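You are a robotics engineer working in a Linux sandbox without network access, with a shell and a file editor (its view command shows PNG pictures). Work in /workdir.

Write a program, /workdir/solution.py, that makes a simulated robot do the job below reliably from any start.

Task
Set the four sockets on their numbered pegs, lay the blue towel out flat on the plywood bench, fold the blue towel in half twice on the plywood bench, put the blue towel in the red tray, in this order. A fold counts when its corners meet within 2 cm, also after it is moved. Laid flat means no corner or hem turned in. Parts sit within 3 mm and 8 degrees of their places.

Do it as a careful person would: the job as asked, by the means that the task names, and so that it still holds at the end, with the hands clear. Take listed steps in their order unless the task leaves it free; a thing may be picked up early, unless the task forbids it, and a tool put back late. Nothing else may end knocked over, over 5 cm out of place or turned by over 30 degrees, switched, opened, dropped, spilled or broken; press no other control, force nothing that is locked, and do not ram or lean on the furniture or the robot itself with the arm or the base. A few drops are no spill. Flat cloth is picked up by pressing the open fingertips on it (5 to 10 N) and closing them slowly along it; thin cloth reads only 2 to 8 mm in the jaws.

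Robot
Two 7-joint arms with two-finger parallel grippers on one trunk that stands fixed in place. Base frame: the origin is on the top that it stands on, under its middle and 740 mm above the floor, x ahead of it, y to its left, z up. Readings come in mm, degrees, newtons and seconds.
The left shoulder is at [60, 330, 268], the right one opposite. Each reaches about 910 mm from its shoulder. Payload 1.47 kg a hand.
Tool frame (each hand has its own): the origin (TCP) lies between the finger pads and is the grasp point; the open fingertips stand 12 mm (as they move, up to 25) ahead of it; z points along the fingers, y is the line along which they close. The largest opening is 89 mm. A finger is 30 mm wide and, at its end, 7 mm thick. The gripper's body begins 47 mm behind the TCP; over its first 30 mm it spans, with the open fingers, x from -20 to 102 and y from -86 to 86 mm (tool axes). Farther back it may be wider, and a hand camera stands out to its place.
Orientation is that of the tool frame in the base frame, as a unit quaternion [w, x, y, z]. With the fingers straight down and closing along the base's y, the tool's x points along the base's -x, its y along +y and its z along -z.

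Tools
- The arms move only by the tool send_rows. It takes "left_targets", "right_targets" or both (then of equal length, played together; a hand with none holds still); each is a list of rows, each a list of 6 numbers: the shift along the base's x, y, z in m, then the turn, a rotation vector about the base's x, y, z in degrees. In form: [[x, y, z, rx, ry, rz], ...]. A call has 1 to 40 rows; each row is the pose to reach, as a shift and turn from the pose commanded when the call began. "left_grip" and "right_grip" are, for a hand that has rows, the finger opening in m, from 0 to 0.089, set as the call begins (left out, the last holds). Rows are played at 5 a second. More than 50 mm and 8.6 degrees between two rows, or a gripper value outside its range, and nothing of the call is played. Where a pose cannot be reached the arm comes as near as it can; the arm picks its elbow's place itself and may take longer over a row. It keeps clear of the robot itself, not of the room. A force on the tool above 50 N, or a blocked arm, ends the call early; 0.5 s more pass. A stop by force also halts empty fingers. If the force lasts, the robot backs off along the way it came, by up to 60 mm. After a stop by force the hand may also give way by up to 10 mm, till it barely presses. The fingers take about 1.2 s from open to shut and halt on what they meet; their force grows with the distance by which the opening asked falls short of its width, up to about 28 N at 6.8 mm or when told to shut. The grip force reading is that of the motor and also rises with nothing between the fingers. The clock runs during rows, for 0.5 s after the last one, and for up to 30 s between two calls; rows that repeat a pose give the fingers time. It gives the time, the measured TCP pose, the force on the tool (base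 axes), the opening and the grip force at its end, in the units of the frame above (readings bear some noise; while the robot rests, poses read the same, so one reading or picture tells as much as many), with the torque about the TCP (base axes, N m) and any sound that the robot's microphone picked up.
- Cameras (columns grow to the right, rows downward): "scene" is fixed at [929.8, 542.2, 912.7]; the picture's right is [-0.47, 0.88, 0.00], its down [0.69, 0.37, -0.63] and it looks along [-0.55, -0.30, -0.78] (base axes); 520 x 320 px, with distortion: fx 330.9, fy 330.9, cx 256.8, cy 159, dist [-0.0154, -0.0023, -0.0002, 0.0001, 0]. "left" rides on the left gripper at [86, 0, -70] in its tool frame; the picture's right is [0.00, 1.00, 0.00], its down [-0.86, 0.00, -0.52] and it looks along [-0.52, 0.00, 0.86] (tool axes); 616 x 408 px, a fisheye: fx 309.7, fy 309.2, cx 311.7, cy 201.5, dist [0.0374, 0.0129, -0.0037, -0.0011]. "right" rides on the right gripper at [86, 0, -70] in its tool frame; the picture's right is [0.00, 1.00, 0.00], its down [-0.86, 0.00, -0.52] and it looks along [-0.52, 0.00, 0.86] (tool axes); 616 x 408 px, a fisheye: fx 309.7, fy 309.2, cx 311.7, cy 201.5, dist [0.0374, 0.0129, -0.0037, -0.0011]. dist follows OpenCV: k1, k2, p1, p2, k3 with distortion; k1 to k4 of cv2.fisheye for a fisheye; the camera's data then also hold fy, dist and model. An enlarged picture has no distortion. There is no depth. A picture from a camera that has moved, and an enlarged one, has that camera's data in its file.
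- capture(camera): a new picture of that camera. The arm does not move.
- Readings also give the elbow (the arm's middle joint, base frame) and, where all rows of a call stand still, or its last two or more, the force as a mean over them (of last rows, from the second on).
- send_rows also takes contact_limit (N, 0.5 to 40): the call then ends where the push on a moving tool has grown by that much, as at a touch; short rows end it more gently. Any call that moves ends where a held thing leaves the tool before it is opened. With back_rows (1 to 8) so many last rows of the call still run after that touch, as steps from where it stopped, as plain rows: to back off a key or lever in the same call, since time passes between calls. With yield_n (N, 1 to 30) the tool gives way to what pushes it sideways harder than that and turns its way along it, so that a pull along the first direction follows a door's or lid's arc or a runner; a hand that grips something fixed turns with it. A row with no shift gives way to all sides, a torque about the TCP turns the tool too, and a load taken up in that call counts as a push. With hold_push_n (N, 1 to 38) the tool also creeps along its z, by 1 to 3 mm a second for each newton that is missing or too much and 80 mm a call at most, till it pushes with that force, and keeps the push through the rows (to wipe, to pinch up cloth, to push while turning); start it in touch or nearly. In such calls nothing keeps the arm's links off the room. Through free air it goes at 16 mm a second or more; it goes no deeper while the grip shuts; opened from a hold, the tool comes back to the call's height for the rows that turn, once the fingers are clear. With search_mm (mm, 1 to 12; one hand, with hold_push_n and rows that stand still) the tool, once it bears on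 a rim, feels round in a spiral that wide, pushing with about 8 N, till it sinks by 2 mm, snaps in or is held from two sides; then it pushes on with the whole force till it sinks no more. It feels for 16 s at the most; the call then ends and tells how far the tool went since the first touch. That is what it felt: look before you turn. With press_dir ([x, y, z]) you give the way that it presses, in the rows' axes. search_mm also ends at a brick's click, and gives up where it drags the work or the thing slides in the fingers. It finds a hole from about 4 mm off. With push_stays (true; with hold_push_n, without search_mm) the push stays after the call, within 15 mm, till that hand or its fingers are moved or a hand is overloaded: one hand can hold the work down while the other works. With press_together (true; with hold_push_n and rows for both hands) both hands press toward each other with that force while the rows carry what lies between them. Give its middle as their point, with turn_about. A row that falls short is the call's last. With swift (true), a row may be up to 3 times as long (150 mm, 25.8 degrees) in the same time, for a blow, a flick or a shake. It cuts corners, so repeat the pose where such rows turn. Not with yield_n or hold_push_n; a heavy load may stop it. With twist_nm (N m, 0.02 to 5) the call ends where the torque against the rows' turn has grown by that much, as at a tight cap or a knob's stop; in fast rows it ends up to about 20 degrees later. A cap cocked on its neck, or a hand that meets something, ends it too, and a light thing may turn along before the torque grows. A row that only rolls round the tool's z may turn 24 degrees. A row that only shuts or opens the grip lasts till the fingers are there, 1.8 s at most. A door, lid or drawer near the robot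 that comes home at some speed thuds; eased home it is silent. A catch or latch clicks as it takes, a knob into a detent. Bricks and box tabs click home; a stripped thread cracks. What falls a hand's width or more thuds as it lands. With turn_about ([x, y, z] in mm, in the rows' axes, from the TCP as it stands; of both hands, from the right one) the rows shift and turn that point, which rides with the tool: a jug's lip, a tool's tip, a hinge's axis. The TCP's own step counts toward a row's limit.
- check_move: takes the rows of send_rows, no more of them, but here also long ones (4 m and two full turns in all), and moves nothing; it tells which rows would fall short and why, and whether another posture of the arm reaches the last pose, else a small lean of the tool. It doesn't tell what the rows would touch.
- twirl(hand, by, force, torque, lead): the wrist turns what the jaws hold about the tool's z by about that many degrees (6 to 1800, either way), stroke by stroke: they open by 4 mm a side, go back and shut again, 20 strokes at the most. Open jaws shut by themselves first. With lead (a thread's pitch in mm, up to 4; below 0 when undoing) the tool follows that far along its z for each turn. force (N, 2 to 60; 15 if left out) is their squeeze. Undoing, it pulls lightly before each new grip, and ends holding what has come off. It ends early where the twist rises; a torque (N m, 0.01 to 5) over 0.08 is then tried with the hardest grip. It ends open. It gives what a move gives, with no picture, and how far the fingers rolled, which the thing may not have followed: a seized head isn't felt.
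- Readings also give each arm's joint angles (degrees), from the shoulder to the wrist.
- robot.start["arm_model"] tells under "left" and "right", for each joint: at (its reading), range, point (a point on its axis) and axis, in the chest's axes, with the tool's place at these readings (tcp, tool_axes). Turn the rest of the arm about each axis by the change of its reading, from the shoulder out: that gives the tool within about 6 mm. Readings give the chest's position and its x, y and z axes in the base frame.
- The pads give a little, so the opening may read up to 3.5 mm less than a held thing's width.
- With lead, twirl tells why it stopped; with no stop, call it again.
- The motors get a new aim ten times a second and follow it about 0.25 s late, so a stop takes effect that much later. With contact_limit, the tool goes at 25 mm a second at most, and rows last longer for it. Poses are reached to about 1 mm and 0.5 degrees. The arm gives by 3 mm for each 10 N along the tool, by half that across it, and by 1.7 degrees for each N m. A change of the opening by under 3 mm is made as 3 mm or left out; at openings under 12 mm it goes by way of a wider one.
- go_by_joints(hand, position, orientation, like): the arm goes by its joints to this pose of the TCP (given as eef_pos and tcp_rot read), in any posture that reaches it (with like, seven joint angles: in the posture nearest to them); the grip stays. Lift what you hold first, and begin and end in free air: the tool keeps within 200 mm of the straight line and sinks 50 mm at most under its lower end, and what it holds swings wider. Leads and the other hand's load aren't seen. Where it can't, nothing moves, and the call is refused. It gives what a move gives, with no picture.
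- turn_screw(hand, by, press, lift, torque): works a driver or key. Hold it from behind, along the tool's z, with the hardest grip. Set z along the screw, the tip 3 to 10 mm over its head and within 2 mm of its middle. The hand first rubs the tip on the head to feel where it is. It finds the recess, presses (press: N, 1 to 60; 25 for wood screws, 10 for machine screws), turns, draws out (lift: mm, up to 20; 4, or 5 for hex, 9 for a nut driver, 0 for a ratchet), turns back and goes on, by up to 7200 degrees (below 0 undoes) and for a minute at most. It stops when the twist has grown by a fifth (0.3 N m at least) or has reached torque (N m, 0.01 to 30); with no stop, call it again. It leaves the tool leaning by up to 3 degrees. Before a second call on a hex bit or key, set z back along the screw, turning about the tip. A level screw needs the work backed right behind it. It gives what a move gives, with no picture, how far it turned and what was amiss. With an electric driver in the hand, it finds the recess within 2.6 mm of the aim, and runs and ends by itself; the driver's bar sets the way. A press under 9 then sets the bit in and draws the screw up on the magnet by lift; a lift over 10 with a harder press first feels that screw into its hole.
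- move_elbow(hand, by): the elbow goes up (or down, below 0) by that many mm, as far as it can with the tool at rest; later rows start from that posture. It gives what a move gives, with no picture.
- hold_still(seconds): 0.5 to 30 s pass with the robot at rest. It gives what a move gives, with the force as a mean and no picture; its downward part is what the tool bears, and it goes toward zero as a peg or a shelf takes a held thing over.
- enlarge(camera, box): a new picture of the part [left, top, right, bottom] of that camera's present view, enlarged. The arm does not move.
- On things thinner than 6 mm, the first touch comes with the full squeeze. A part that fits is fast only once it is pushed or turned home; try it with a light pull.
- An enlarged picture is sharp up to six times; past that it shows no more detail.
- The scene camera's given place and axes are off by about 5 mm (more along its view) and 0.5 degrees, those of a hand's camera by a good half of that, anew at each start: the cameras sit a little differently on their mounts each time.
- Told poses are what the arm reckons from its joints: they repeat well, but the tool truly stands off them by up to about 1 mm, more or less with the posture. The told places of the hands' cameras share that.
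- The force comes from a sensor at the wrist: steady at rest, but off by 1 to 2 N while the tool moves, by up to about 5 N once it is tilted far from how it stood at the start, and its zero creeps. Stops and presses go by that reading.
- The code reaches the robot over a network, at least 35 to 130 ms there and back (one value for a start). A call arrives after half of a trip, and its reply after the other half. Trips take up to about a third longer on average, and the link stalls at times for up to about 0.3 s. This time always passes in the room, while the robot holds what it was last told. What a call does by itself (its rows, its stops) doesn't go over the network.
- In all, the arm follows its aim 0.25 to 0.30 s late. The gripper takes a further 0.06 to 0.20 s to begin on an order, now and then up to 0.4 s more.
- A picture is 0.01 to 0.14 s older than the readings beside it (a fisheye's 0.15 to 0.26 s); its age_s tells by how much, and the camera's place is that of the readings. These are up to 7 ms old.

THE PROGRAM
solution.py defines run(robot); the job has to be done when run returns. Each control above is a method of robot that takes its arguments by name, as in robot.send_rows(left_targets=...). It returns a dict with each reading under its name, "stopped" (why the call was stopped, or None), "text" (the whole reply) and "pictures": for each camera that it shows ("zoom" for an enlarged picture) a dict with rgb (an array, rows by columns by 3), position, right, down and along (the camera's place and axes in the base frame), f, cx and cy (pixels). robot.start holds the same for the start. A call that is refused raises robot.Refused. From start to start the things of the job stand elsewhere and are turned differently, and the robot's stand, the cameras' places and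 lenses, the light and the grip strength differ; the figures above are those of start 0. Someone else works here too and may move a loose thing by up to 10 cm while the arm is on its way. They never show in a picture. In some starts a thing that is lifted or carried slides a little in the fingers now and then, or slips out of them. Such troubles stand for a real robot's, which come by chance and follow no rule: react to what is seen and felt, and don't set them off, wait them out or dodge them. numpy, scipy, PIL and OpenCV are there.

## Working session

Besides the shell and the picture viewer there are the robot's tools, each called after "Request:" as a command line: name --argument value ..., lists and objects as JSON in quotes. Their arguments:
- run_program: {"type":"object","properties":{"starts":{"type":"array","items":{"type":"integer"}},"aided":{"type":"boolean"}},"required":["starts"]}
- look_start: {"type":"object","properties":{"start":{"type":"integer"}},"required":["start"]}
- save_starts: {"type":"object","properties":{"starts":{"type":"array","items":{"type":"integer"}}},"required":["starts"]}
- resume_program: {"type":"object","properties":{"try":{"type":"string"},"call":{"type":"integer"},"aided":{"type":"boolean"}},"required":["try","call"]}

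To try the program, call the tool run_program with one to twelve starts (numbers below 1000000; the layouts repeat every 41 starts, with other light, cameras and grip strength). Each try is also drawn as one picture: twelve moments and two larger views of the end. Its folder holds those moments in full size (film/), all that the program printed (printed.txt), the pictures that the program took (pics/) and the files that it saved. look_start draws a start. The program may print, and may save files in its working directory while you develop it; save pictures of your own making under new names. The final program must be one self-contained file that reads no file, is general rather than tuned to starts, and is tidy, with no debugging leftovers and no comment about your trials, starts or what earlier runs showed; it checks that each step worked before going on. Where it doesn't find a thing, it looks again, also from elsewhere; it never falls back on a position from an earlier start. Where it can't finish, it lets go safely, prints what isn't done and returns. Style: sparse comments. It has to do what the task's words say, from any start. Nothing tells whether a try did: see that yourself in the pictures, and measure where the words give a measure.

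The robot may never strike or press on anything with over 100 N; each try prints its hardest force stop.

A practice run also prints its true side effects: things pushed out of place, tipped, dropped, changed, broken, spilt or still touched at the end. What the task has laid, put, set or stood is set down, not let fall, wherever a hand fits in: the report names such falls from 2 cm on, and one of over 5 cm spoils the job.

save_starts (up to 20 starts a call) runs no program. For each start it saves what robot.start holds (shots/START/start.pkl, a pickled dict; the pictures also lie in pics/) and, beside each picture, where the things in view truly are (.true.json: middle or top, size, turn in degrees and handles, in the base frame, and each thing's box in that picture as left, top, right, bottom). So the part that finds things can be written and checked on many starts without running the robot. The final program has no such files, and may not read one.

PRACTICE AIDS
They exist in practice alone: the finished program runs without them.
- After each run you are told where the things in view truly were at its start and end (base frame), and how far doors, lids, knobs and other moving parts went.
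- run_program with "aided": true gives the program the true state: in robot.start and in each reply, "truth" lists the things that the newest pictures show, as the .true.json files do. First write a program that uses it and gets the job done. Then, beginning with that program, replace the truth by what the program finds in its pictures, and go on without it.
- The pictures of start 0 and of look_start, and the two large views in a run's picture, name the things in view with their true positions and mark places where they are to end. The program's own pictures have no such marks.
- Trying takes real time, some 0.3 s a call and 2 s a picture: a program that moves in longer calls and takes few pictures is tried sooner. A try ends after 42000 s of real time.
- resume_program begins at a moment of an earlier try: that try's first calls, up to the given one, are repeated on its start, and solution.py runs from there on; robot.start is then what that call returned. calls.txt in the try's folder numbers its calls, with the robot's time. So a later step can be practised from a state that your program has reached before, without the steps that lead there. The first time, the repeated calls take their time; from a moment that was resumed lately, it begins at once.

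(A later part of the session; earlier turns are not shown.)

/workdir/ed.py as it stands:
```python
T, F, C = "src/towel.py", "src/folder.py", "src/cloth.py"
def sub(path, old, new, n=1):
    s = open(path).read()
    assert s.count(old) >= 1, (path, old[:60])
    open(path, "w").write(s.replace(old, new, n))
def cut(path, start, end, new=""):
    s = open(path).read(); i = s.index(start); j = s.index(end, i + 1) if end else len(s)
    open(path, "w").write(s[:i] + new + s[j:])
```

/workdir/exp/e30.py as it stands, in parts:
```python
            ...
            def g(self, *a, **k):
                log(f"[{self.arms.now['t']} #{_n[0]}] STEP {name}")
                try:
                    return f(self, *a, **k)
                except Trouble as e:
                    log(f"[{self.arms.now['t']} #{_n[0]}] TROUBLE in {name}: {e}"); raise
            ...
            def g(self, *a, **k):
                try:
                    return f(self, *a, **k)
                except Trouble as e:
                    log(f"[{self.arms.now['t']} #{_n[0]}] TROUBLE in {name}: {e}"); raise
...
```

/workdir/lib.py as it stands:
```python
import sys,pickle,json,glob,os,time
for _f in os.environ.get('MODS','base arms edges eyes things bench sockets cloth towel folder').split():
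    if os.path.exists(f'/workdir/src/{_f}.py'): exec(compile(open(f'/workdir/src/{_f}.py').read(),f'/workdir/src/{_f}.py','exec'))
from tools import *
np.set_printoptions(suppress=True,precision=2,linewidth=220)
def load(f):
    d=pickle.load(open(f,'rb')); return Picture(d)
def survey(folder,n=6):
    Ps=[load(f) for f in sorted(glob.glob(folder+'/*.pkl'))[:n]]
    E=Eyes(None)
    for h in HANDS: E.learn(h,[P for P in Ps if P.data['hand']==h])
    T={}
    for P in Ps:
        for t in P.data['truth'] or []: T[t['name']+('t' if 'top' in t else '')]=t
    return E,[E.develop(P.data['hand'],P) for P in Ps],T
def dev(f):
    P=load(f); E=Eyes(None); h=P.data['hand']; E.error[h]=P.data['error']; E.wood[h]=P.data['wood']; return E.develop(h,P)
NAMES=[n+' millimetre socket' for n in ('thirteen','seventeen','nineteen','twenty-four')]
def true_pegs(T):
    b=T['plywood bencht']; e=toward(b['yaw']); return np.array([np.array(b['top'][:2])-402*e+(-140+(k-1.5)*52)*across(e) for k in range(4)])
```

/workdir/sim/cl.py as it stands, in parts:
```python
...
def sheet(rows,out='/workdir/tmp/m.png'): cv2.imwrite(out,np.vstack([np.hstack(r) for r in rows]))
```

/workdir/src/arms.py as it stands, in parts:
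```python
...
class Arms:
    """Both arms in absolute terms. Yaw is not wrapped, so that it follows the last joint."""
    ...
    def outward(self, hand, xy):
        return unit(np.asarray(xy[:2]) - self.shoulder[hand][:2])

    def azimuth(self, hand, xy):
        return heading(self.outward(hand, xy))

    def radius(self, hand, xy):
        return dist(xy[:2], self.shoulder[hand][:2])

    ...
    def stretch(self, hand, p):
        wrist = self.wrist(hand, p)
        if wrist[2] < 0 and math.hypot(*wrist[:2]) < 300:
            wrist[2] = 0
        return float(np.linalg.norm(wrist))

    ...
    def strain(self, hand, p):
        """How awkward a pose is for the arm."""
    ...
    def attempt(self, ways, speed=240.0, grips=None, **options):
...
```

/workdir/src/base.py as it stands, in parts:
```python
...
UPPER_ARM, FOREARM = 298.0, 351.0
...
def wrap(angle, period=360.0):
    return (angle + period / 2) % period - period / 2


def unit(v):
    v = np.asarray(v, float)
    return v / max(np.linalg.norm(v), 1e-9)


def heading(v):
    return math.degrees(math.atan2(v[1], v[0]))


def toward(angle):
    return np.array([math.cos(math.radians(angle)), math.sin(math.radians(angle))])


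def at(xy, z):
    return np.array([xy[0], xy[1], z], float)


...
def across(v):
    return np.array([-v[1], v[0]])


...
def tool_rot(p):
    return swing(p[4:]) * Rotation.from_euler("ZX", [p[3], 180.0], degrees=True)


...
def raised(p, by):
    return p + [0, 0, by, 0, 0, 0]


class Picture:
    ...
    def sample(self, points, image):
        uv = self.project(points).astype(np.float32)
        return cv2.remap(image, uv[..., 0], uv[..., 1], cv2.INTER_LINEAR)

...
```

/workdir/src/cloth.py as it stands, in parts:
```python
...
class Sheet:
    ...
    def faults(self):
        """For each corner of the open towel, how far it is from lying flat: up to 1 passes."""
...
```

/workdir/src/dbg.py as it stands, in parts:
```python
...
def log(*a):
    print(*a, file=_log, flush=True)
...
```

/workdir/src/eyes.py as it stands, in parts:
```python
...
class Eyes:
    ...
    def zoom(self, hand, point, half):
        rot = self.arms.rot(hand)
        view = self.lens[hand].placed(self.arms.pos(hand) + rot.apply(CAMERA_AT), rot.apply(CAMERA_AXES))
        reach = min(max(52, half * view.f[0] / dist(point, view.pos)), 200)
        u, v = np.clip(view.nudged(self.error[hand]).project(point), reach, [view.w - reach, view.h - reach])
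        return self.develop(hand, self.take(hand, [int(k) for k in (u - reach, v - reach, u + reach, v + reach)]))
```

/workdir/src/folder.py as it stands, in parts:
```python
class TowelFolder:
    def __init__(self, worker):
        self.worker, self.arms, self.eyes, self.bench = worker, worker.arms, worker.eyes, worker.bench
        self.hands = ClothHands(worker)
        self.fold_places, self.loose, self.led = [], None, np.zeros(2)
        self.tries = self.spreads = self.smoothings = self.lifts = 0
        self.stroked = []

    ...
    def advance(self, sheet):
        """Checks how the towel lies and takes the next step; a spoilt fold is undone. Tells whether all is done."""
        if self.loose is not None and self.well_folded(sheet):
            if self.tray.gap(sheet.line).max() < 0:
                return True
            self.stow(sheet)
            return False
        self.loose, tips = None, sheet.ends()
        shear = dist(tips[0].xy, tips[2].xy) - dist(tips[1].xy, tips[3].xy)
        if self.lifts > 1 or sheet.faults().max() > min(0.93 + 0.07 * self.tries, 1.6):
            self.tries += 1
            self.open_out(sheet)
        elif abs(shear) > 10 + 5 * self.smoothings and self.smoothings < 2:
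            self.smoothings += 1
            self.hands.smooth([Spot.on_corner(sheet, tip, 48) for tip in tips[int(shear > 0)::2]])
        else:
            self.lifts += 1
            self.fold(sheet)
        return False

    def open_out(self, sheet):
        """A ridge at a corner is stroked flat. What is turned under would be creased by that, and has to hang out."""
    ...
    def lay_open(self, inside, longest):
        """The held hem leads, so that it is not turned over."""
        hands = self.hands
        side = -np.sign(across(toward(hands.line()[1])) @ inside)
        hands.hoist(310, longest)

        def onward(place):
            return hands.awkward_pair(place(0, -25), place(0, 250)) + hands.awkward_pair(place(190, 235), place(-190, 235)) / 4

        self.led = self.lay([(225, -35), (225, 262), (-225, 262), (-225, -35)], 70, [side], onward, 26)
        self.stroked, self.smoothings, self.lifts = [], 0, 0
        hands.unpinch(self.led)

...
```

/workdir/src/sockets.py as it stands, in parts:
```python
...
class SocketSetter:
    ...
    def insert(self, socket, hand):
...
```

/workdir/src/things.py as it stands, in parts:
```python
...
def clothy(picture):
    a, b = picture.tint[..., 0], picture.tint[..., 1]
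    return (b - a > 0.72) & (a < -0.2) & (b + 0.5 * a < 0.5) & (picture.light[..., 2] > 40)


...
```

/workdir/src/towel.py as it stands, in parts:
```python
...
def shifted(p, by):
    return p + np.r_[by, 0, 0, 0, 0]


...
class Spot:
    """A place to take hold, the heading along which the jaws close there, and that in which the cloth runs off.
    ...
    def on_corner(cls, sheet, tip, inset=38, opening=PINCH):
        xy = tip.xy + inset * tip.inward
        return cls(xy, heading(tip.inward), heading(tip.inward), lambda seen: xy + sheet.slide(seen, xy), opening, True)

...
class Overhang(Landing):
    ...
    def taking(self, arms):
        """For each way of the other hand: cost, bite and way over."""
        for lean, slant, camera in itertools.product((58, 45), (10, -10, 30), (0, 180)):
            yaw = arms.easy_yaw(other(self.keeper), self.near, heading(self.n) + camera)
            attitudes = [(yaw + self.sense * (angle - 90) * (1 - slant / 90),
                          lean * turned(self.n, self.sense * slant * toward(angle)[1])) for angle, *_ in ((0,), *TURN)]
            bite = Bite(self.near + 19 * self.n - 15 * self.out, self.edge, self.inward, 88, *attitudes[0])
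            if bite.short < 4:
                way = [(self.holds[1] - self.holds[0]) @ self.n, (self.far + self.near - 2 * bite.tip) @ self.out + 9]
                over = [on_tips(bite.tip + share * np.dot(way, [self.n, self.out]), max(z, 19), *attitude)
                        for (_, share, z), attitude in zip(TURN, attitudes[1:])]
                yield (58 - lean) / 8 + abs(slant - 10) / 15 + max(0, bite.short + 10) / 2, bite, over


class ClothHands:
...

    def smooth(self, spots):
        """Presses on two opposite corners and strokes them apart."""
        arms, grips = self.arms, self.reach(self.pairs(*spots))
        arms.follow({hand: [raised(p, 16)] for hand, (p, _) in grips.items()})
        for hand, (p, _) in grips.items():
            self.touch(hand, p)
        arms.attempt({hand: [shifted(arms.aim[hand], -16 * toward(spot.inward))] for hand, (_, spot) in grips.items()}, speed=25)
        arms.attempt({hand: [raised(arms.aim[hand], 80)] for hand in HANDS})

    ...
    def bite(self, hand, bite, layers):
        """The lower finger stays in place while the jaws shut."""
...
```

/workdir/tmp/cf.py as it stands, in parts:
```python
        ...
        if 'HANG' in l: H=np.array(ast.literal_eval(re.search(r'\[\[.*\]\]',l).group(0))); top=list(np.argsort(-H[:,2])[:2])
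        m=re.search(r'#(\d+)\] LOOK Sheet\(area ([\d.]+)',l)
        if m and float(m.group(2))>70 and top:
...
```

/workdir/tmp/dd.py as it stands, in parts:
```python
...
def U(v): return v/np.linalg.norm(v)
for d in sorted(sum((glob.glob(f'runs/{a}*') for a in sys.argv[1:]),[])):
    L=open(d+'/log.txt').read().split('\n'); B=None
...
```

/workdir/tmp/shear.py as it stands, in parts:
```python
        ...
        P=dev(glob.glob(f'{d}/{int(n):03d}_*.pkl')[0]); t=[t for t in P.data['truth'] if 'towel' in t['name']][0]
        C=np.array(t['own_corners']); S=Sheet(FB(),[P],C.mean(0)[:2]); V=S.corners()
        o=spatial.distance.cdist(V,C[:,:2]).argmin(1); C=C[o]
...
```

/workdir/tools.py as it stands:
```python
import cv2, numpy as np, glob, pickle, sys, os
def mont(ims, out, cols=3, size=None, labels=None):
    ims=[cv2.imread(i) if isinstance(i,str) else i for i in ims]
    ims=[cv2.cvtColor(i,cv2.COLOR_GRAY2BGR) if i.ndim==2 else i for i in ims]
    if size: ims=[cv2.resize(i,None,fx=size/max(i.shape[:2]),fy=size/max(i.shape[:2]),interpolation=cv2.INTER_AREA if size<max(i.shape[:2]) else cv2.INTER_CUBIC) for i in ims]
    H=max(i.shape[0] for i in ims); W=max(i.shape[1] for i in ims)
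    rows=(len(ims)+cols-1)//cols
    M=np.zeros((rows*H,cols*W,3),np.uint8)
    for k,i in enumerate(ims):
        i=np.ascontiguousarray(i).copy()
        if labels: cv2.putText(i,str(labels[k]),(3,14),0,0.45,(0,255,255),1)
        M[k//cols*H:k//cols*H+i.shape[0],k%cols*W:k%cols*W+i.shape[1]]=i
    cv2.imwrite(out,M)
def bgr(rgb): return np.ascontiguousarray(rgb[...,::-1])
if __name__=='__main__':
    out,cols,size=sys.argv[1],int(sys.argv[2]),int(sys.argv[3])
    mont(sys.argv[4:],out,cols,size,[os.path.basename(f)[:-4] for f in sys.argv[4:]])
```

```bash
cd /workdir && python3 - <<'E'
from ed import *
sub(T,"""@ self.n, (self.far + self.near - 2 * bite.tip) @ self.out + 9]""","""@ self.n - 2, (self.far + self.near - 2 * bite.tip) @ self.out + 9]""")
sub(T,'''    def smooth(self, spots):
        """Presses on two opposite corners and strokes them apart."""''','''    def smooth(self, spots, stroke):
        """Presses on two opposite corners and strokes them apart."""''')
sub(T,"""        arms.attempt({hand: [shifted(arms.aim[hand], -16 * toward(spot.inward))] for hand, (_, spot) in grips.items()}, speed=25)
""","""        arms.attempt({hand: [raised(shifted(arms.aim[hand], -out * toward(spot.inward)), -1.5) for out in (0, stroke)]
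                      for hand, (_, spot) in grips.items()}, speed=25)
""")
sub(F,"""        if self.lifts > 1 or sheet.faults().max() > min(0.93 + 0.07 * self.tries, 1.6):
            self.tries += 1
            self.open_out(sheet)
        elif abs(shear) > 10 + 5 * self.smoothings and self.smoothings < 2:
            self.smoothings += 1
            self.hands.smooth([Spot.on_corner(sheet, tip, 48) for tip in tips[int(shear > 0)::2]])
""","""        # Once lifted, the towel goes half way back to the shape it had before it was smoothed.
        excess = shear + 0.9 * (self.shears or [shear])[0]
        if self.lifts > 1 or sheet.faults().max() > min(0.93 + 0.07 * self.tries, 1.6) + 0.3 * bool(self.shears):
            self.tries += 1
            self.open_out(sheet)
        elif abs(excess) > 13 + 5 * len(self.shears) and len(self.shears) < 2:
            self.shears.append(shear)
            self.hands.smooth([Spot.on_corner(sheet, tip, 48) for tip in tips[int(excess > 0)::2]], min(25, 11.3 + abs(excess) / 3.7))
""")
sub(F,"""self.tries = self.spreads = self.smoothings = self.lifts = 0
        self.stroked = []""","""self.tries = self.spreads = self.lifts = 0
        self.stroked, self.shears = [], []""")
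sub(F,"self.stroked, self.smoothings, self.lifts = [], 0, 0","self.stroked, self.shears, self.lifts = [], [], 0")
E
grep -A26 "#47\] LOOK" runs/126_start114/log.txt | cut -c1-210 | grep -v hold_push; grep -B3 "#47\] LOOK" runs/126_start114/log.txt | cut -c1-200;  grep -A9 "#42\] LOOK" runs/126_start104/log.txt | cut -c1-230; grep -n -A22 "def park" src/sockets.py
```

```text
[466.1 #47] LOOK Sheet(area 98.3 box 454x293 hid 0 ([663. 122.] a93 f6) ([460. 308.] a96 f5) ([150.  -8.] a87 f5) ([ 361. -205.] a90 f4)) misfit [11, 87, 134] faults [0.7 0.5 0.4 0.7]
 T [[664, 119, 1], [357, -209, 1], [140, -9, 1], [455, 313, 1]] 0.98 11.0 01,23,03,12,02,13: [449, 450, 285, 295, 539, 531]
[466.1 #47] STEP fold
    {'left': 36.0}  l t 471.3 [316.3 138.1 201.5] [112.  17. -16.] F [0.  0.2 0.2] w 35.6 0.1 q [-31 -84  52 161  72  84  96] ez 328.9
LOW ELBOW left [-164.9, 144.8, 328.9] [-31.3 -84.3  52.  160.8  71.7  84.1  96.4]
    {'right': 36.0}  r t 478.9 [ 448.4 -128.   191.7] [104.   0.   0.] F [-0.1 -0.5  0.4] w 36.4 0.1 q [-13  -5  40 127   4  56 -80] ez 562.9
    {'left': 36.0}  l t 485.6 [309.7 143.7  44. ] [137.  18. -16.] F [ 0.   0.2 -0.3] w 35.6 0.2 q [ 13  -5  38 160 123   0  66] ez 564.1
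   HALT stopped in row 2 (left hand): the force on the tool changed by as much as was asked; the commanded pose now lies on the row's line, as far along as th  {'contact_limit': 4} l t 487.2 [310.  144.   29.6]
    {'right': 36.0}  r t 488.1 [496.6 -29.1  39.7] [137.   0.   0.] F [-0.3 -0.4  0.6] w 36.4 0.0 q [  0  33  37 113 -28  43 -83] ez 490.0
   HALT stopped in row 2 (right hand): the force on the tool changed by as much as was asked; the commanded pose now lies on the row's line, as far along as t  {'contact_limit': 4} r t 489.6 [496.3 -29.7  26.5]
    {'left': 0, 'right': 0}  l t 494.9 [310.8 142.   29.2] [137.  18. -17.] F [ 0.4 -0.5  3.1] w 2.5 28.4 q [  0   2  43 153 154  -2  25] ez 560.2
    {'left': 0, 'right': 0}  r t 494.9 [496.9 -29.3  26.4] [137.   0.   0.] F [ 0.2 -1.1  4.1] w 2.5 28.1 q [  1  35  36 113 -30  41 -82] ez 484.9
[494.9 #49 cpu0.4] take  -> {left: ([314.  141.5  27.9 137.2  17.6 -16.3], Spot), right: ([499.2 -29.8  24.  137.2  -0.    0. ], Spot)}
   HALT stopped in row 1 (left hand): the force on the tool changed by as much as was asked; the commanded pose now lies on the row's line, as far along as th  {'contact_limit': 2.2} l t 500.8 [313.5 139.1 271.
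   HALT stopped in row 1 (left hand): the force on the tool changed by as much as was asked; the commanded pose now lies on the row's line, as far along as th  {'contact_limit': 2.2} r t 500.8 [499.9 -32.  267.
   HALT stopped in row 1 (left hand): the force on the tool changed by as much as was asked; the commanded pose now lies on the row's line, as far along as th  {'contact_limit': 2.2} l t 501.9 [313.9 139.9 270.
   HALT stopped in row 1 (left hand): the force on the tool changed by as much as was asked; the commanded pose now lies on the row's line, as far along as th  {'contact_limit': 2.2} r t 501.9 [500.5 -33.  269.
[501.9 #49 cpu0.0] tauten  -> 254.14
[501.9 #49 cpu0.1] hoist  -> None
s towel [[512, -38, 32], [502, -40, 34], [283, 157, 42], [305, 157, 39]] 0.06 263.0
   HANG T [[512, -38, 32], [502, -40, 34], [283, 157, 42], [305, 157, 39]] 0.06 263.0 01,23,03,12,02,13: [10, 22, 284, 295, 301, 279]
   impossible {'left': '[449.  108.   32.   25.1   0.    0. ]', 'right': '[221.4   1.9  32.   25.3   0.    0. ]'} row 3: joint 6 at its end (1 is at the shoulder); short by 98.0 mm and
   impossible {'left': '[455.1 114.1  32.   25.1   0.    0. ]', 'right': '[227.5   8.   32.   25.3   0.    0. ]'} row 3: joint 6 at its end (1 is at the shoulder); short by 97.0 mm and
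    {'left': 40, 'right': 40}  l t 456.3 [594.2 138.2  26.1] [-83.   0.  -0.] F [-0.9 -0.4  3. ] w 40.0 0.1 q [-10  40  33 104 -30  45 -44] ez 464.9
    {'left': 40, 'right': 40}  r t 456.3 [ 346.6 -155.2   25.4] [ 7. -0.  0.] F [-0.1 -0.4  4.1] w 40.0 0.1 q [-60 -22  98 154  45  31  -8] ez 537.9
    {'left': 89.0}  l t 465.1 [328.7 117.3 400.1] [-45.  11. -11.] F [-0.3  0.2  0.3] w 88.9 0.0 q [-14 -47  29 125  30  85 -35] ez 501.0
[466.1 #47] LOOK Sheet(area 98.3 box 454x293 hid 0 ([663. 122.] a93 f6) ([460. 308.] a96 f5) ([150.  -8.] a87 f5) ([ 361. -205.] a90 f4)) misfit [11, 87, 134] faults [0.7 0.5 0.4 0.7]
[357.6 #42] LOOK Sheet(area 99.0 box 457x293 hid 0 ([366. -98.] a92 f3) ([590.  77.] a89 f3) ([302. 422.] a97 f13) ([ 85. 254.] a91 f5)) misfit [12, 91, 137] faults [0.9 0.4 0.4 1.3]
 T [[78, 251, 1], [365, -101, 13], [594, 74, 1], [308, 412, 1]] 0.99 13.0 01,23,03,12,02,13: [454, 443, 281, 288, 546, 516]
[357.6 #42] STEP spread
[357.6 #42] TROUBLE in take: the towel is out of reach
[357.6 #42] TROUBLE in spread: the towel is out of reach
    {'left': 89.0}  l t 358.9 [280.5 132.5 399.5] [30. 14.  8.] F [ 0.1 -0.3  0.4] w 88.9 0.0 q [-17 -57  37 122  21  94  42] ez 464.1
[360.0 #43] LOOK Sheet(area 98.9 box 457x292 hid 0 ([590.  78.] a88 f4) ([302. 423.] a98 f14) ([ 87. 252.] a91 f4) ([368. -97.] a93 f3)) misfit [12, 91, 137] faults [0.9 0.4 0.5 1.4]
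 T [[78, 251, 1], [365, -101, 13], [594, 74, 1], [308, 412, 1]] 0.99 13.0 01,23,03,12,02,13: [454, 443, 281, 288, 546, 516]
[360.0 #43] STEP spread
[360.0 #43] TROUBLE in take: the towel is out of reach
23:    def park(self, hand):
24-        """Out of the way, in a plain posture."""
25-        arms, side = self.arms, self.side(hand)
26-        rest = pose((200, 620 * side), 300, 60 * side)
27-        if dist(arms.aim[hand], rest) > 5 and not arms.astray(hand):
28-            arms.withdraw(hand, 110)
29-            arms.attempt({hand: arms.way(hand, rest, TRAVEL)})
30-        if dist(arms.aim[hand], rest) > 5 or arms.astray(hand):
31-            arms.unwind(hand, rest, [-64, -32, 0, 134, 0, 78, 0])
32-        if dist(arms.aim[hand], rest) > 5:
33-            arms.unwind(hand, pose(arms.shoulder[hand][:2] + [330, 0], 320, 0), [0, -10, 0, 120, 0, 60, 0])
34-            arms.attempt({hand: arms.way(hand, rest, TRAVEL)})
35-
36-    def survey(self, views):
37-        arms, shots = self.arms, {h: [] for h in HANDS}
38-        for x, y, z, yaw in views:
39-            ways = {}
40-            for hand in HANDS:
41-                xy = (x, y * self.side(hand))
42-                goal = pose(xy, z, yaw * self.side(hand), 12 * arms.outward(hand, xy))
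43-                ways[hand] = [arms.here(hand, z=max(arms.aim[hand][2], 230)), goal]
44-            arms.attempt(ways, grips={h: OPEN for h in HANDS})
45-            for hand in HANDS:
```

```bash
cd /workdir && grep -n "FOREARM" src/base.py; cat > tmp/bend.py <<'E'
import sys,re
sys.path.insert(0,'/workdir')
from lib import *
A=Arms.__new__(Arms); A.shoulder={'left':np.array([60,330,268.]),'right':np.array([60,-330,268.])}
R=[]
for d in sorted(glob.glob('runs/126*')+glob.glob('runs/123*')):
    for l in open(d+'/log.txt'):
        m=re.search(r' ([lr]) t ([\d.]+) \[(.*?)\] \[(.*?)\] F .* q \[(.*?)\]',l)
        if not m or ': 0' not in l and '(0)' not in l: continue
        h={'l':'left','r':'right'}[m[1]]; p=np.array((m[3]+' '+m[4]).split(),float); q=np.array(m[5].split(),float)
        if np.hypot(*p[4:])>70: continue
        wrist, plain = A.wrist(h, p), p[3] - A.azimuth(h, p); span = np.linalg.norm(wrist)
        dip = math.acos(min(1, (span ** 2 + FOREARM ** 2 - UPPER_ARM ** 2) / (2 * FOREARM * span))) - math.asin(wrist[2] / span)
        f=tool_rot(p).apply(at(math.cos(dip) * unit(wrist[:2]), -math.sin(dip)), inverse=True)
        R.append((np.degrees(np.arccos(f[2])),q[5],wrap(heading(f)-plain),q[4],q[2],A.radius(h,p),p[2],p[4:]@A.outward(h,p),A.stretch(h,p),A.strain(h,p),int(d.split('start')[1])))
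R=np.array(R); np.set_printoptions(precision=0); print(len(R)); print(R[np.argsort(R[:,0])][:25]); print(R[abs(R[:,2])>75])
E
python3 tmp/bend.py
```

```text
14:UPPER_ARM, FOREARM = 298.0, 351.0
320
[[  11.   -2. -158.  154.   43.  313.   29.   25.  142.    5.  114.]
 [  20.  -27.  116.   66.   75.  466.   38.   31.  279.    3.   55.]
 [  22.  -11.  101.   82.   65.  483.   39.   30.  310.    3.   51.]
 [  23.   -6.   88.   40.   55.  510.   39.   28.  340.    3.   55.]
 [  23.   44.  105.  107.  112.  465.   39.   30.  286.    2.  101.]
 [  26.   48.   95.  103.  111.  455.   39.   27.  288.    3.   51.]
 [  29.   13.   57.   42.   47.  431.   37.   16.  301.    2.  100.]
 [  32.   59.    0.   75.   90.  300.   26.    1.  220.    1.   55.]
 [  33.   20.    2.    1.    2.  306.   26.    0.  228.    0.   49.]
 [  34.   55.    0.   72.   89.  292.   26.    0.  216.    1.   54.]
 [  34.   25.   -0.   33.   45.  246.   26.    0.  171.    5.  107.]
 [  34.   21.    0.    3.   13.  299.   26.    0.  223.    0.   49.]
 [  34.   21.    0.    8.   30.  298.   26.    0.  222.   16.   45.]
 [  34.   25.    0.   34.   48.  250.   27.    0.  174.   16.   98.]
 [  34.   21.    0.    3.   12.  299.   26.    0.  223.    0.   49.]
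 [  34.   25.    0.   35.   45.  242.   26.    0.  166.    5.    9.]
 [  34.   21.    0.    0.    2.  305.   26.    0.  229.    0.   49.]
 [  34.   68.    0.   80.   90.  307.   26.    0.  232.   18.   80.]
 [  34.   21.    0.   -2.  -15.  306.   26.    0.  230.    1.    9.]
 [  34.   22.    0.   16.   51.  297.   27.    0.  221.    0.   55.]
 [  34.   25.    0.   34.   45.  245.   27.    0.  169.    1.   55.]
 [  34.   54.    0.   72.   91.  309.   26.    0.  233.    1.   54.]
 [  34.   27.    0.   39.   72.  286.   28.    0.  211.    0.  104.]
 [  34.   27.    0.   40.   72.  287.   28.    0.  211.    0.  104.]
 [  34.   28.    0.   39.   83.  306.   28.    0.  230.    0.   51.]]
[[  26.   48.   95.  103.  111.  455.   39.   27.  288.    3.   51.]
 [  22.  -11.  101.   82.   65.  483.   39.   30.  310.    3.   51.]
 [  20.  -27.  116.   66.   75.  466.   38.   31.  279.    3.   55.]
 [  23.   -6.   88.   40.   55.  510.   39.   28.  340.    3.   55.]
 [  23.   44.  105.  107.  112.  465.   39.   30.  286.    2.  101.]
 [  11.   -2. -158.  154.   43.  313.   29.   25.  142.    5.  114.]]
```

```bash
cd /workdir && H=290 K=1 python3 looks.py 4 126_104:40,42 126_98:48,52,62,75,76 126_104:82; grep -E "lay  ->|STEP|LOOK" runs/126_start104/log.txt | cut -c1-120 | sed -n 1,14p
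```

```text
[121.9 #19] STEP sockets done
[156.8 #27] LOOK Sheet(area 23.6 box 279x170 hid 0 ([426.  56.] a109 f10) ([520. 181.] a94 f6) ([471. 218.] a127 f15) ([
[175.8 #28] STEP gather
[175.8 #28] STEP catch
[219.8 #34] STEP catch
[270.7 #37 cpu1.2] lay  -> Land([320. 200.] 90 n [-1.  0.])
[270.7 #37] STEP take_peak
[310.8 #39 cpu1.0] lay  -> Land([420. 200.] 130 n [0.8 0.6])
[310.8 #39] STEP unpinch
[331.9 #40] LOOK Sheet(area 98.4 box 454x294 hid 0 ([584.  66.] a90 f6) ([307. 407.] a95 f11) ([ 83. 239.] a92 f5) ([ 36
[331.9 #40] STEP flatten
[357.6 #42] LOOK Sheet(area 99.0 box 457x293 hid 0 ([366. -98.] a92 f3) ([590.  77.] a89 f3) ([302. 422.] a97 f13) ([ 85
[357.6 #42] STEP spread
[360.0 #43] LOOK Sheet(area 98.9 box 457x292 hid 0 ([590.  78.] a88 f4) ([302. 423.] a98 f14) ([ 87. 252.] a91 f4) ([368
```

View /workdir/tmp/m.png

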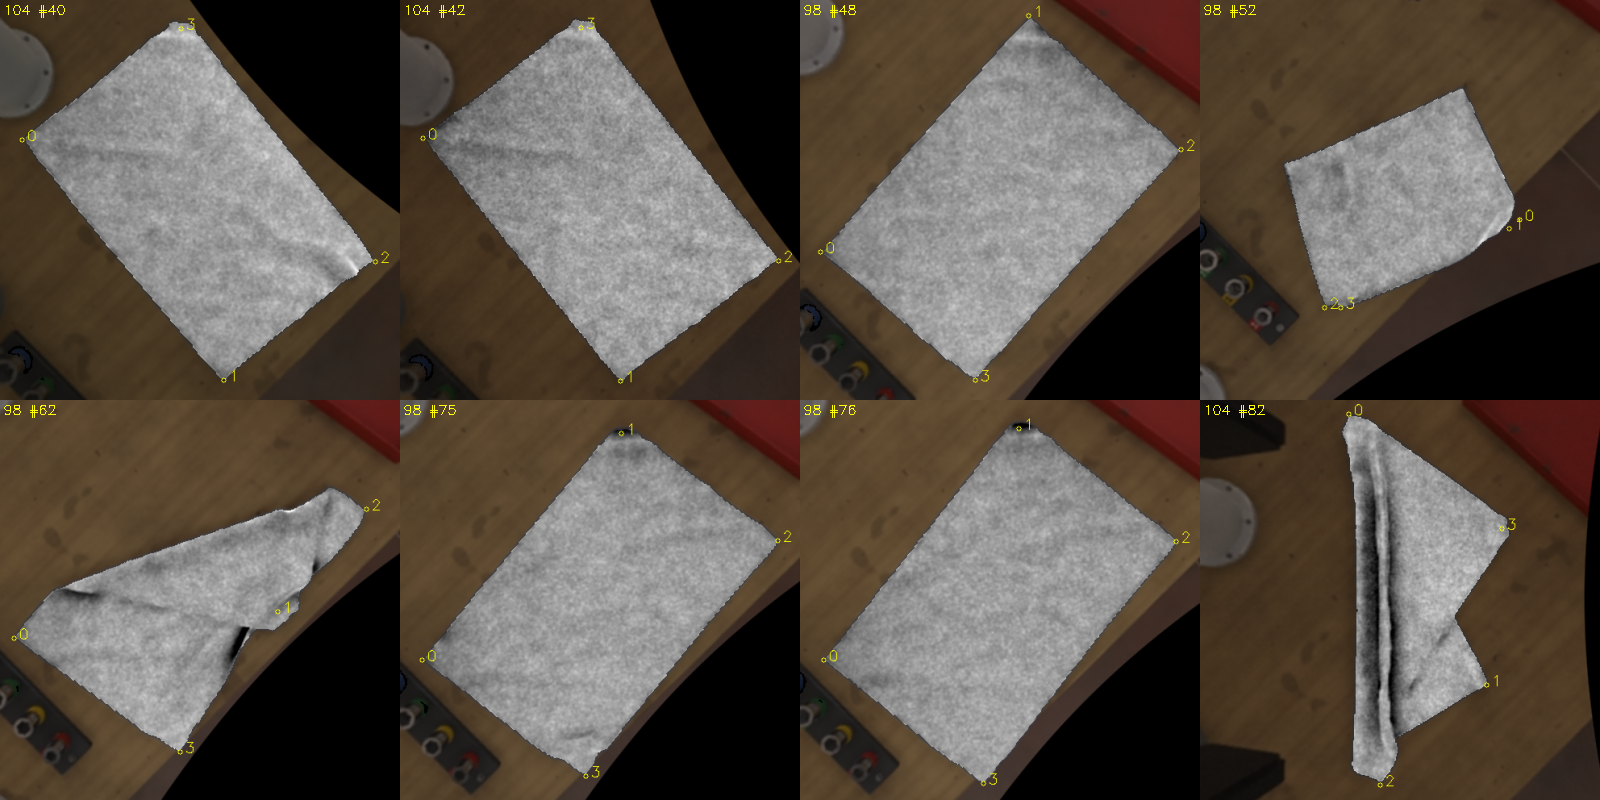

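```bash
cd /workdir && grep -E "lay  ->|peek|PEEK" runs/126_start104/log.txt | cut -c1-150 | sed -n 4,30p; n=$(grep peek runs/126_start104/log.txt | sed 's/.*#\([0-9]*\).*/\1/' | tr '\n' ',' | sed 's/,$//'); H=300 K=1 python3 looks.py 4 126_104:$n; grep -B2 -A4 "prerelease" runs/126_start98/log.txt | head -8 | cut -c1-170
```

```text
[310.8 #39 cpu1.0] lay  -> Land([420. 200.] 130 n [0.8 0.6])
[485.7 #54 cpu0.9] lay  -> Land([320. 200.] 90 n [-1.  0.])
[493.9 #55 cpu0] peek
   PEEK T [[287, 465, 1], [480, 72, 1], [320, -68, 33], [516, 302, 1]] 0.59 54.0 01,23,03,12,02,13: [438, 420, 281, 215, 535, 233]
[558.7 #61 cpu0.7] lay  -> Land([300. 220.] 90 n [-1.  0.])
[572.5 #62 cpu0] peek
   PEEK T [[299, 486, 39], [438, 92, 1], [277, -47, 3], [480, 321, 1]] 0.56 44.0 01,23,03,12,02,13: [420, 420, 248, 213, 535, 233]
[624.7 #65 cpu1.0] lay  -> Land([320. 200.] 90 n [-1.  0.])
[632.8 #66 cpu0] peek
   PEEK T [[289, 465, 1], [487, 73, 1], [320, -70, 29], [506, 307, 1]] 0.56 53.0 01,23,03,12,02,13: [439, 421, 268, 222, 537, 235]
[694.5 #72 cpu1.0] lay  -> Land([300. 220.] 90 n [-1.  0.])
[708.2 #73 cpu0] peek
   PEEK T [[300, 487, 41], [454, 98, 1], [303, -44, 3], [477, 326, 1]] 0.54 45.0 01,23,03,12,02,13: [420, 409, 243, 207, 532, 229]
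[757.1 #76 cpu1.3] lay  -> Land([320. 200.] 90 n [-1.  0.])
[767.4 #77 cpu0] peek
   PEEK T [[279, 465, 1], [487, 73, 1], [320, -69, 30], [507, 309, 1]] 0.56 53.0 01,23,03,12,02,13: [444, 423, 276, 221, 536, 237]
[820.6 #80 cpu1.3] lay  -> Land([300. 220.] 90 n [-1.  0.])
[835.8 #81 cpu0] peek
   PEEK T [[302, 489, 37], [458, 97, 1], [302, -48, 3], [480, 324, 1]] 0.54 41.0 01,23,03,12,02,13: [423, 412, 245, 213, 538, 228]
[961.3 #89 cpu1.1] lay  -> Land([340. 160.] 90 n [-1.  0.])
[974.8 #90 cpu0] peek
   PEEK T [[419, 263, 5], [335, -93, 1], [468, 51, 4], [339, 416, 35]] 0.35 60.0 01,23,03,12,02,13: [366, 388, 175, 196, 218, 510]
[1010.9 #91 cpu1.0] lay  -> Land([460.   0.] 50 n [ 0.8 -0.6])
[466.0 #50 cpu0.5] lay  -> Over(left skew 20 edge [524. -44.] near [555. -75.] far [ 290. -198.])
s towel [[550, -61, -34], [541, -71, -29], [285, -204, 1], [296, -198, 1]] 0.49 20.0
   prerelease T [[550, -61, -34], [541, -71, -29], [285, -204, 1], [296, -198, 1]] 0.49 20.0 01,23,03,12,02,13: [14, 13, 291, 290, 303, 278]
    {'right': 30}  r t 467.3 [218.6  -0.4  31.7] [25.  0.  0.] F [ 0.4 -0.2 -0.1] w 29.6 0.2 q [ 30   5  33 151  -6  25  44] ez 555.9
   pairs planned [555.1 -74.9] [ 290.4 -198.3]
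    {'right': 89.0}  r t 472.4 [ 485.7 -142.3  259.5] [105.  -4.  15.] F [ 0.6 -0.1 -0.3] w 88.4 0.0 q [ 32  -3 -15 116  17  67 -95] ez 563.0
[473.5 #51 cpu0] peek
--
```

View /workdir/tmp/m.png

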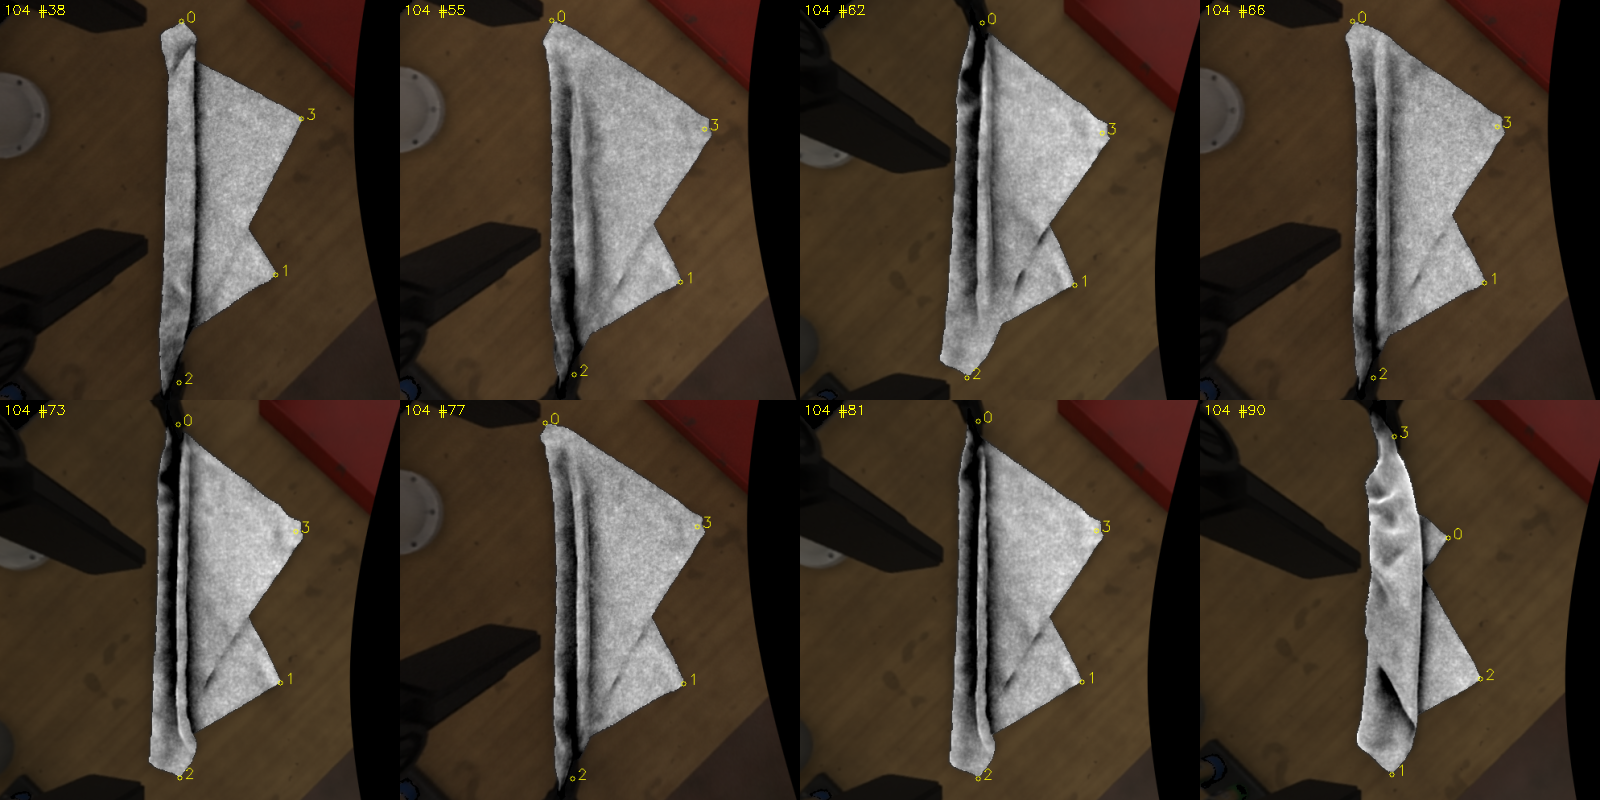

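```bash
cd /workdir && cat > tmp/lead.py <<'E'
import sys,re
sys.path.insert(0,'/workdir')
from lib import *
ims=[];lab=[]
for d in sorted(sum((glob.glob(f'runs/{a}*') for a in sys.argv[1:]),[])):
    L=open(d+'/log.txt').read().split('\n'); pos={}; cnt=0
    for l in L:
        if 'take  ->' in l: pinched={h[0]:np.array(x.split(),float) for h,x in re.findall(r'(left|right): \(\[(.*?)\]',l)}
        m=re.search(r"\{'left': 40, 'right': 40\}  ([lr]) t [\d.]+ \[(.*?)\] \[(.*?)\]",l)
        if m: pos[m[1]]=np.array((m[2]+' '+m[3]).split(),float)
        m=re.search(r'#(\d+)\] LOOK Sheet\(area ([\d.]+)',l)
        if m and len(pos)==2:
            P=dev(glob.glob(f'{d}/{int(m[1]):03d}_*.pkl')[0]); C=np.array([t for t in P.data['truth'] if 'towel' in t['name']][0]['own_corners'])
            cnt+=1
            for h in pinched:
                if float(m[2])<80 or cnt>2: continue
                p=pos[h]; k=np.linalg.norm(C[:,:2]-p[:2],axis=1).argmin(); c=C[k,:2]; e=unit(c-pos['l' if h=='r' else 'r'][:2]); n=across(e); n*=np.sign(n@(c-C.mean(0)[:2]))
                u,v=np.meshgrid(np.arange(-75,25,.64),np.arange(25,-75,-.64)); pts=np.dstack([c+u[...,None]*e+v[...,None]*n,np.full(u.shape,2)])
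                im=bgr(P.sample(pts,P.rgb)); mk=P.sample(pts,clothy(P).astype(np.uint8))>0; g=im.astype(np.float32).sum(2); g/=np.median(g[mk]); im//=2; im[mk]=np.clip((g[mk]-0.7)/0.5*255,0,255)[:,None]
                cv2.circle(im,(117,39),2,(0,255,255)); cl=across(toward(p[3])); a=wrap(math.degrees(math.atan2(cl@n,cl@e))-45,180)
                cv2.putText(im,'a%.0f l%.0f/%.0f z%.0f'%(a,np.hypot(*pinched[h][4:]),np.hypot(*p[4:]),C[k,2]),(2,150),0,0.45,(0,0,255))
                ims.append(im); lab.append(d.split('start')[1]+' #'+m[1]+h+str(k)+'PS'[len(pinched)-1])
            pos={}
mont(ims,'tmp/m.png',10,None,lab)
E
python3 tmp/lead.py 123 126
```

```text
(no output)
```

View /workdir/tmp/m.png

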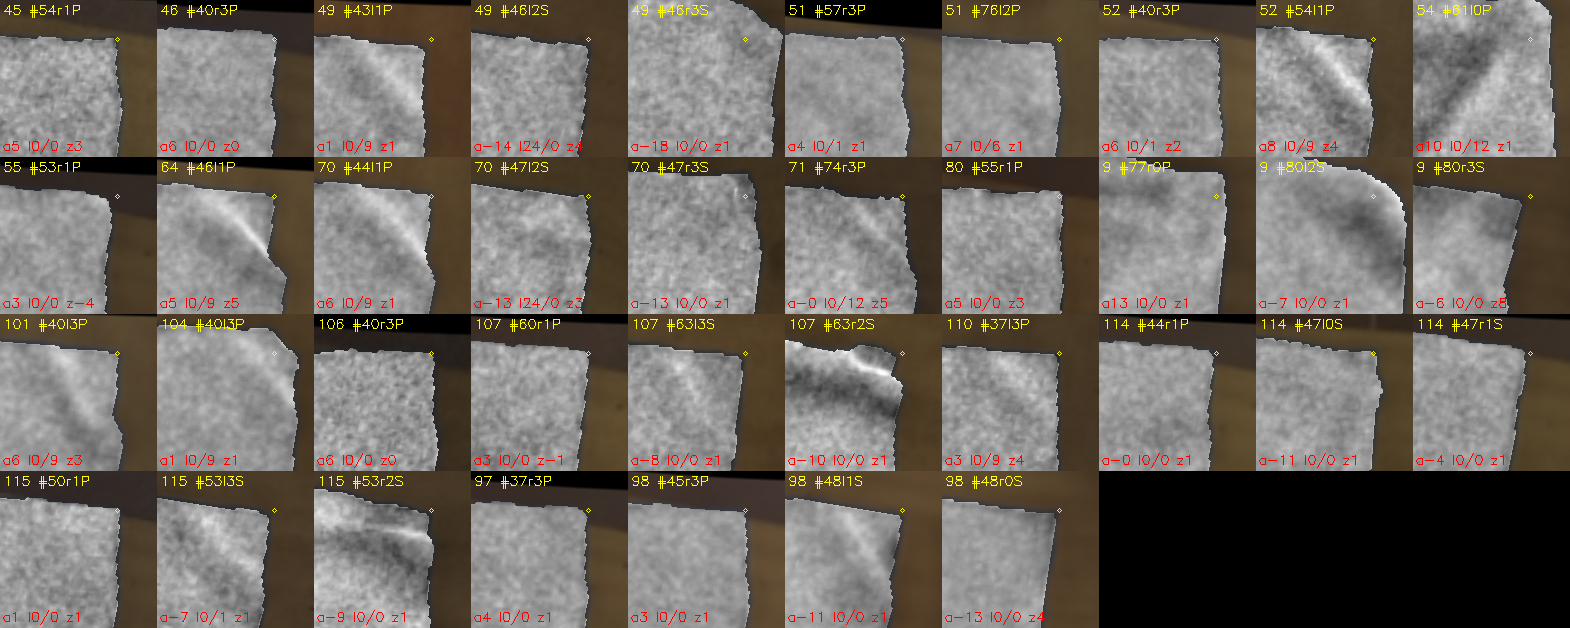

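```bash
cd /workdir && python3 - <<'E'
import glob,json
from tools import *
ims=[];lab=[]
for d,t0,t1 in (('126_start98',465,476),('126_start97',340,351),('126_start115',592,603)):
    for f in sorted(glob.glob(f'runs/{d}/pics/*zoom.json')):
        j=json.load(open(f)); 
        if t0<j.get('t',j.get('time',-1))<t1: ims.append(f[:-4]+'png'); lab.append(d)
print(j.keys(),ims)
E
grep -c . runs/126_start98/calls.txt; awk '$2>455 && $2<476' runs/126_start98/calls.txt | tr '\n' ';'; ls runs/126_start98/pics | grep zoom.png | tr '\n' ' '; grep enlarge runs/126_start98/calls.txt | awk '{printf $2" "}'
```

```text
dict_keys(['position', 'right', 'down', 'along', 'f', 'cx', 'cy', 'age_s']) []
613
304 455.1 s check_move;305 459.9 s send_rows;306 461.0 s hold_still;307 466.0 s send_rows;308 466.1 s enlarge;309 467.3 s send_rows;310 468.7 s send_rows;311 468.8 s check_move;312 472.4 s send_rows;313 473.5 s hold_still;314 473.6 s capture;315 474.0 s enlarge;316 475.4 s send_rows;023_zoom.png 028_zoom.png 042_zoom.png 053_zoom.png 060_zoom.png 065_zoom.png 075_zoom.png 082_zoom.png 087_zoom.png 096_zoom.png 105_zoom.png 110_zoom.png 114_zoom.png 120_zoom.png 129_zoom.png 138_zoom.png 144_zoom.png 262_zoom.png 304_zoom.png 344_zoom.png 349_zoom.png 357_zoom.png 450_zoom.png 585_zoom.png 637_zoom.png 642_zoom.png 649_zoom.png 659_zoom.png 662_zoom.png 668_zoom.png 29.9 34.0 51.1 65.8 72.3 76.9 87.9 94.3 99.2 109.0 124.5 129.2 133.1 138.3 147.8 158.9 165.4 324.1 386.4 454.6 466.1 474.0 618.0 829.0 912.3 923.7 931.7 953.1 960.0 967.2 
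```

```bash
cd /workdir && p=runs/126_start98/pics; python3 tools.py tmp/m.png 3 500 $p/344_zoom.png $p/349_zoom.png $p/357_zoom.png
```

```text
(no output)
```

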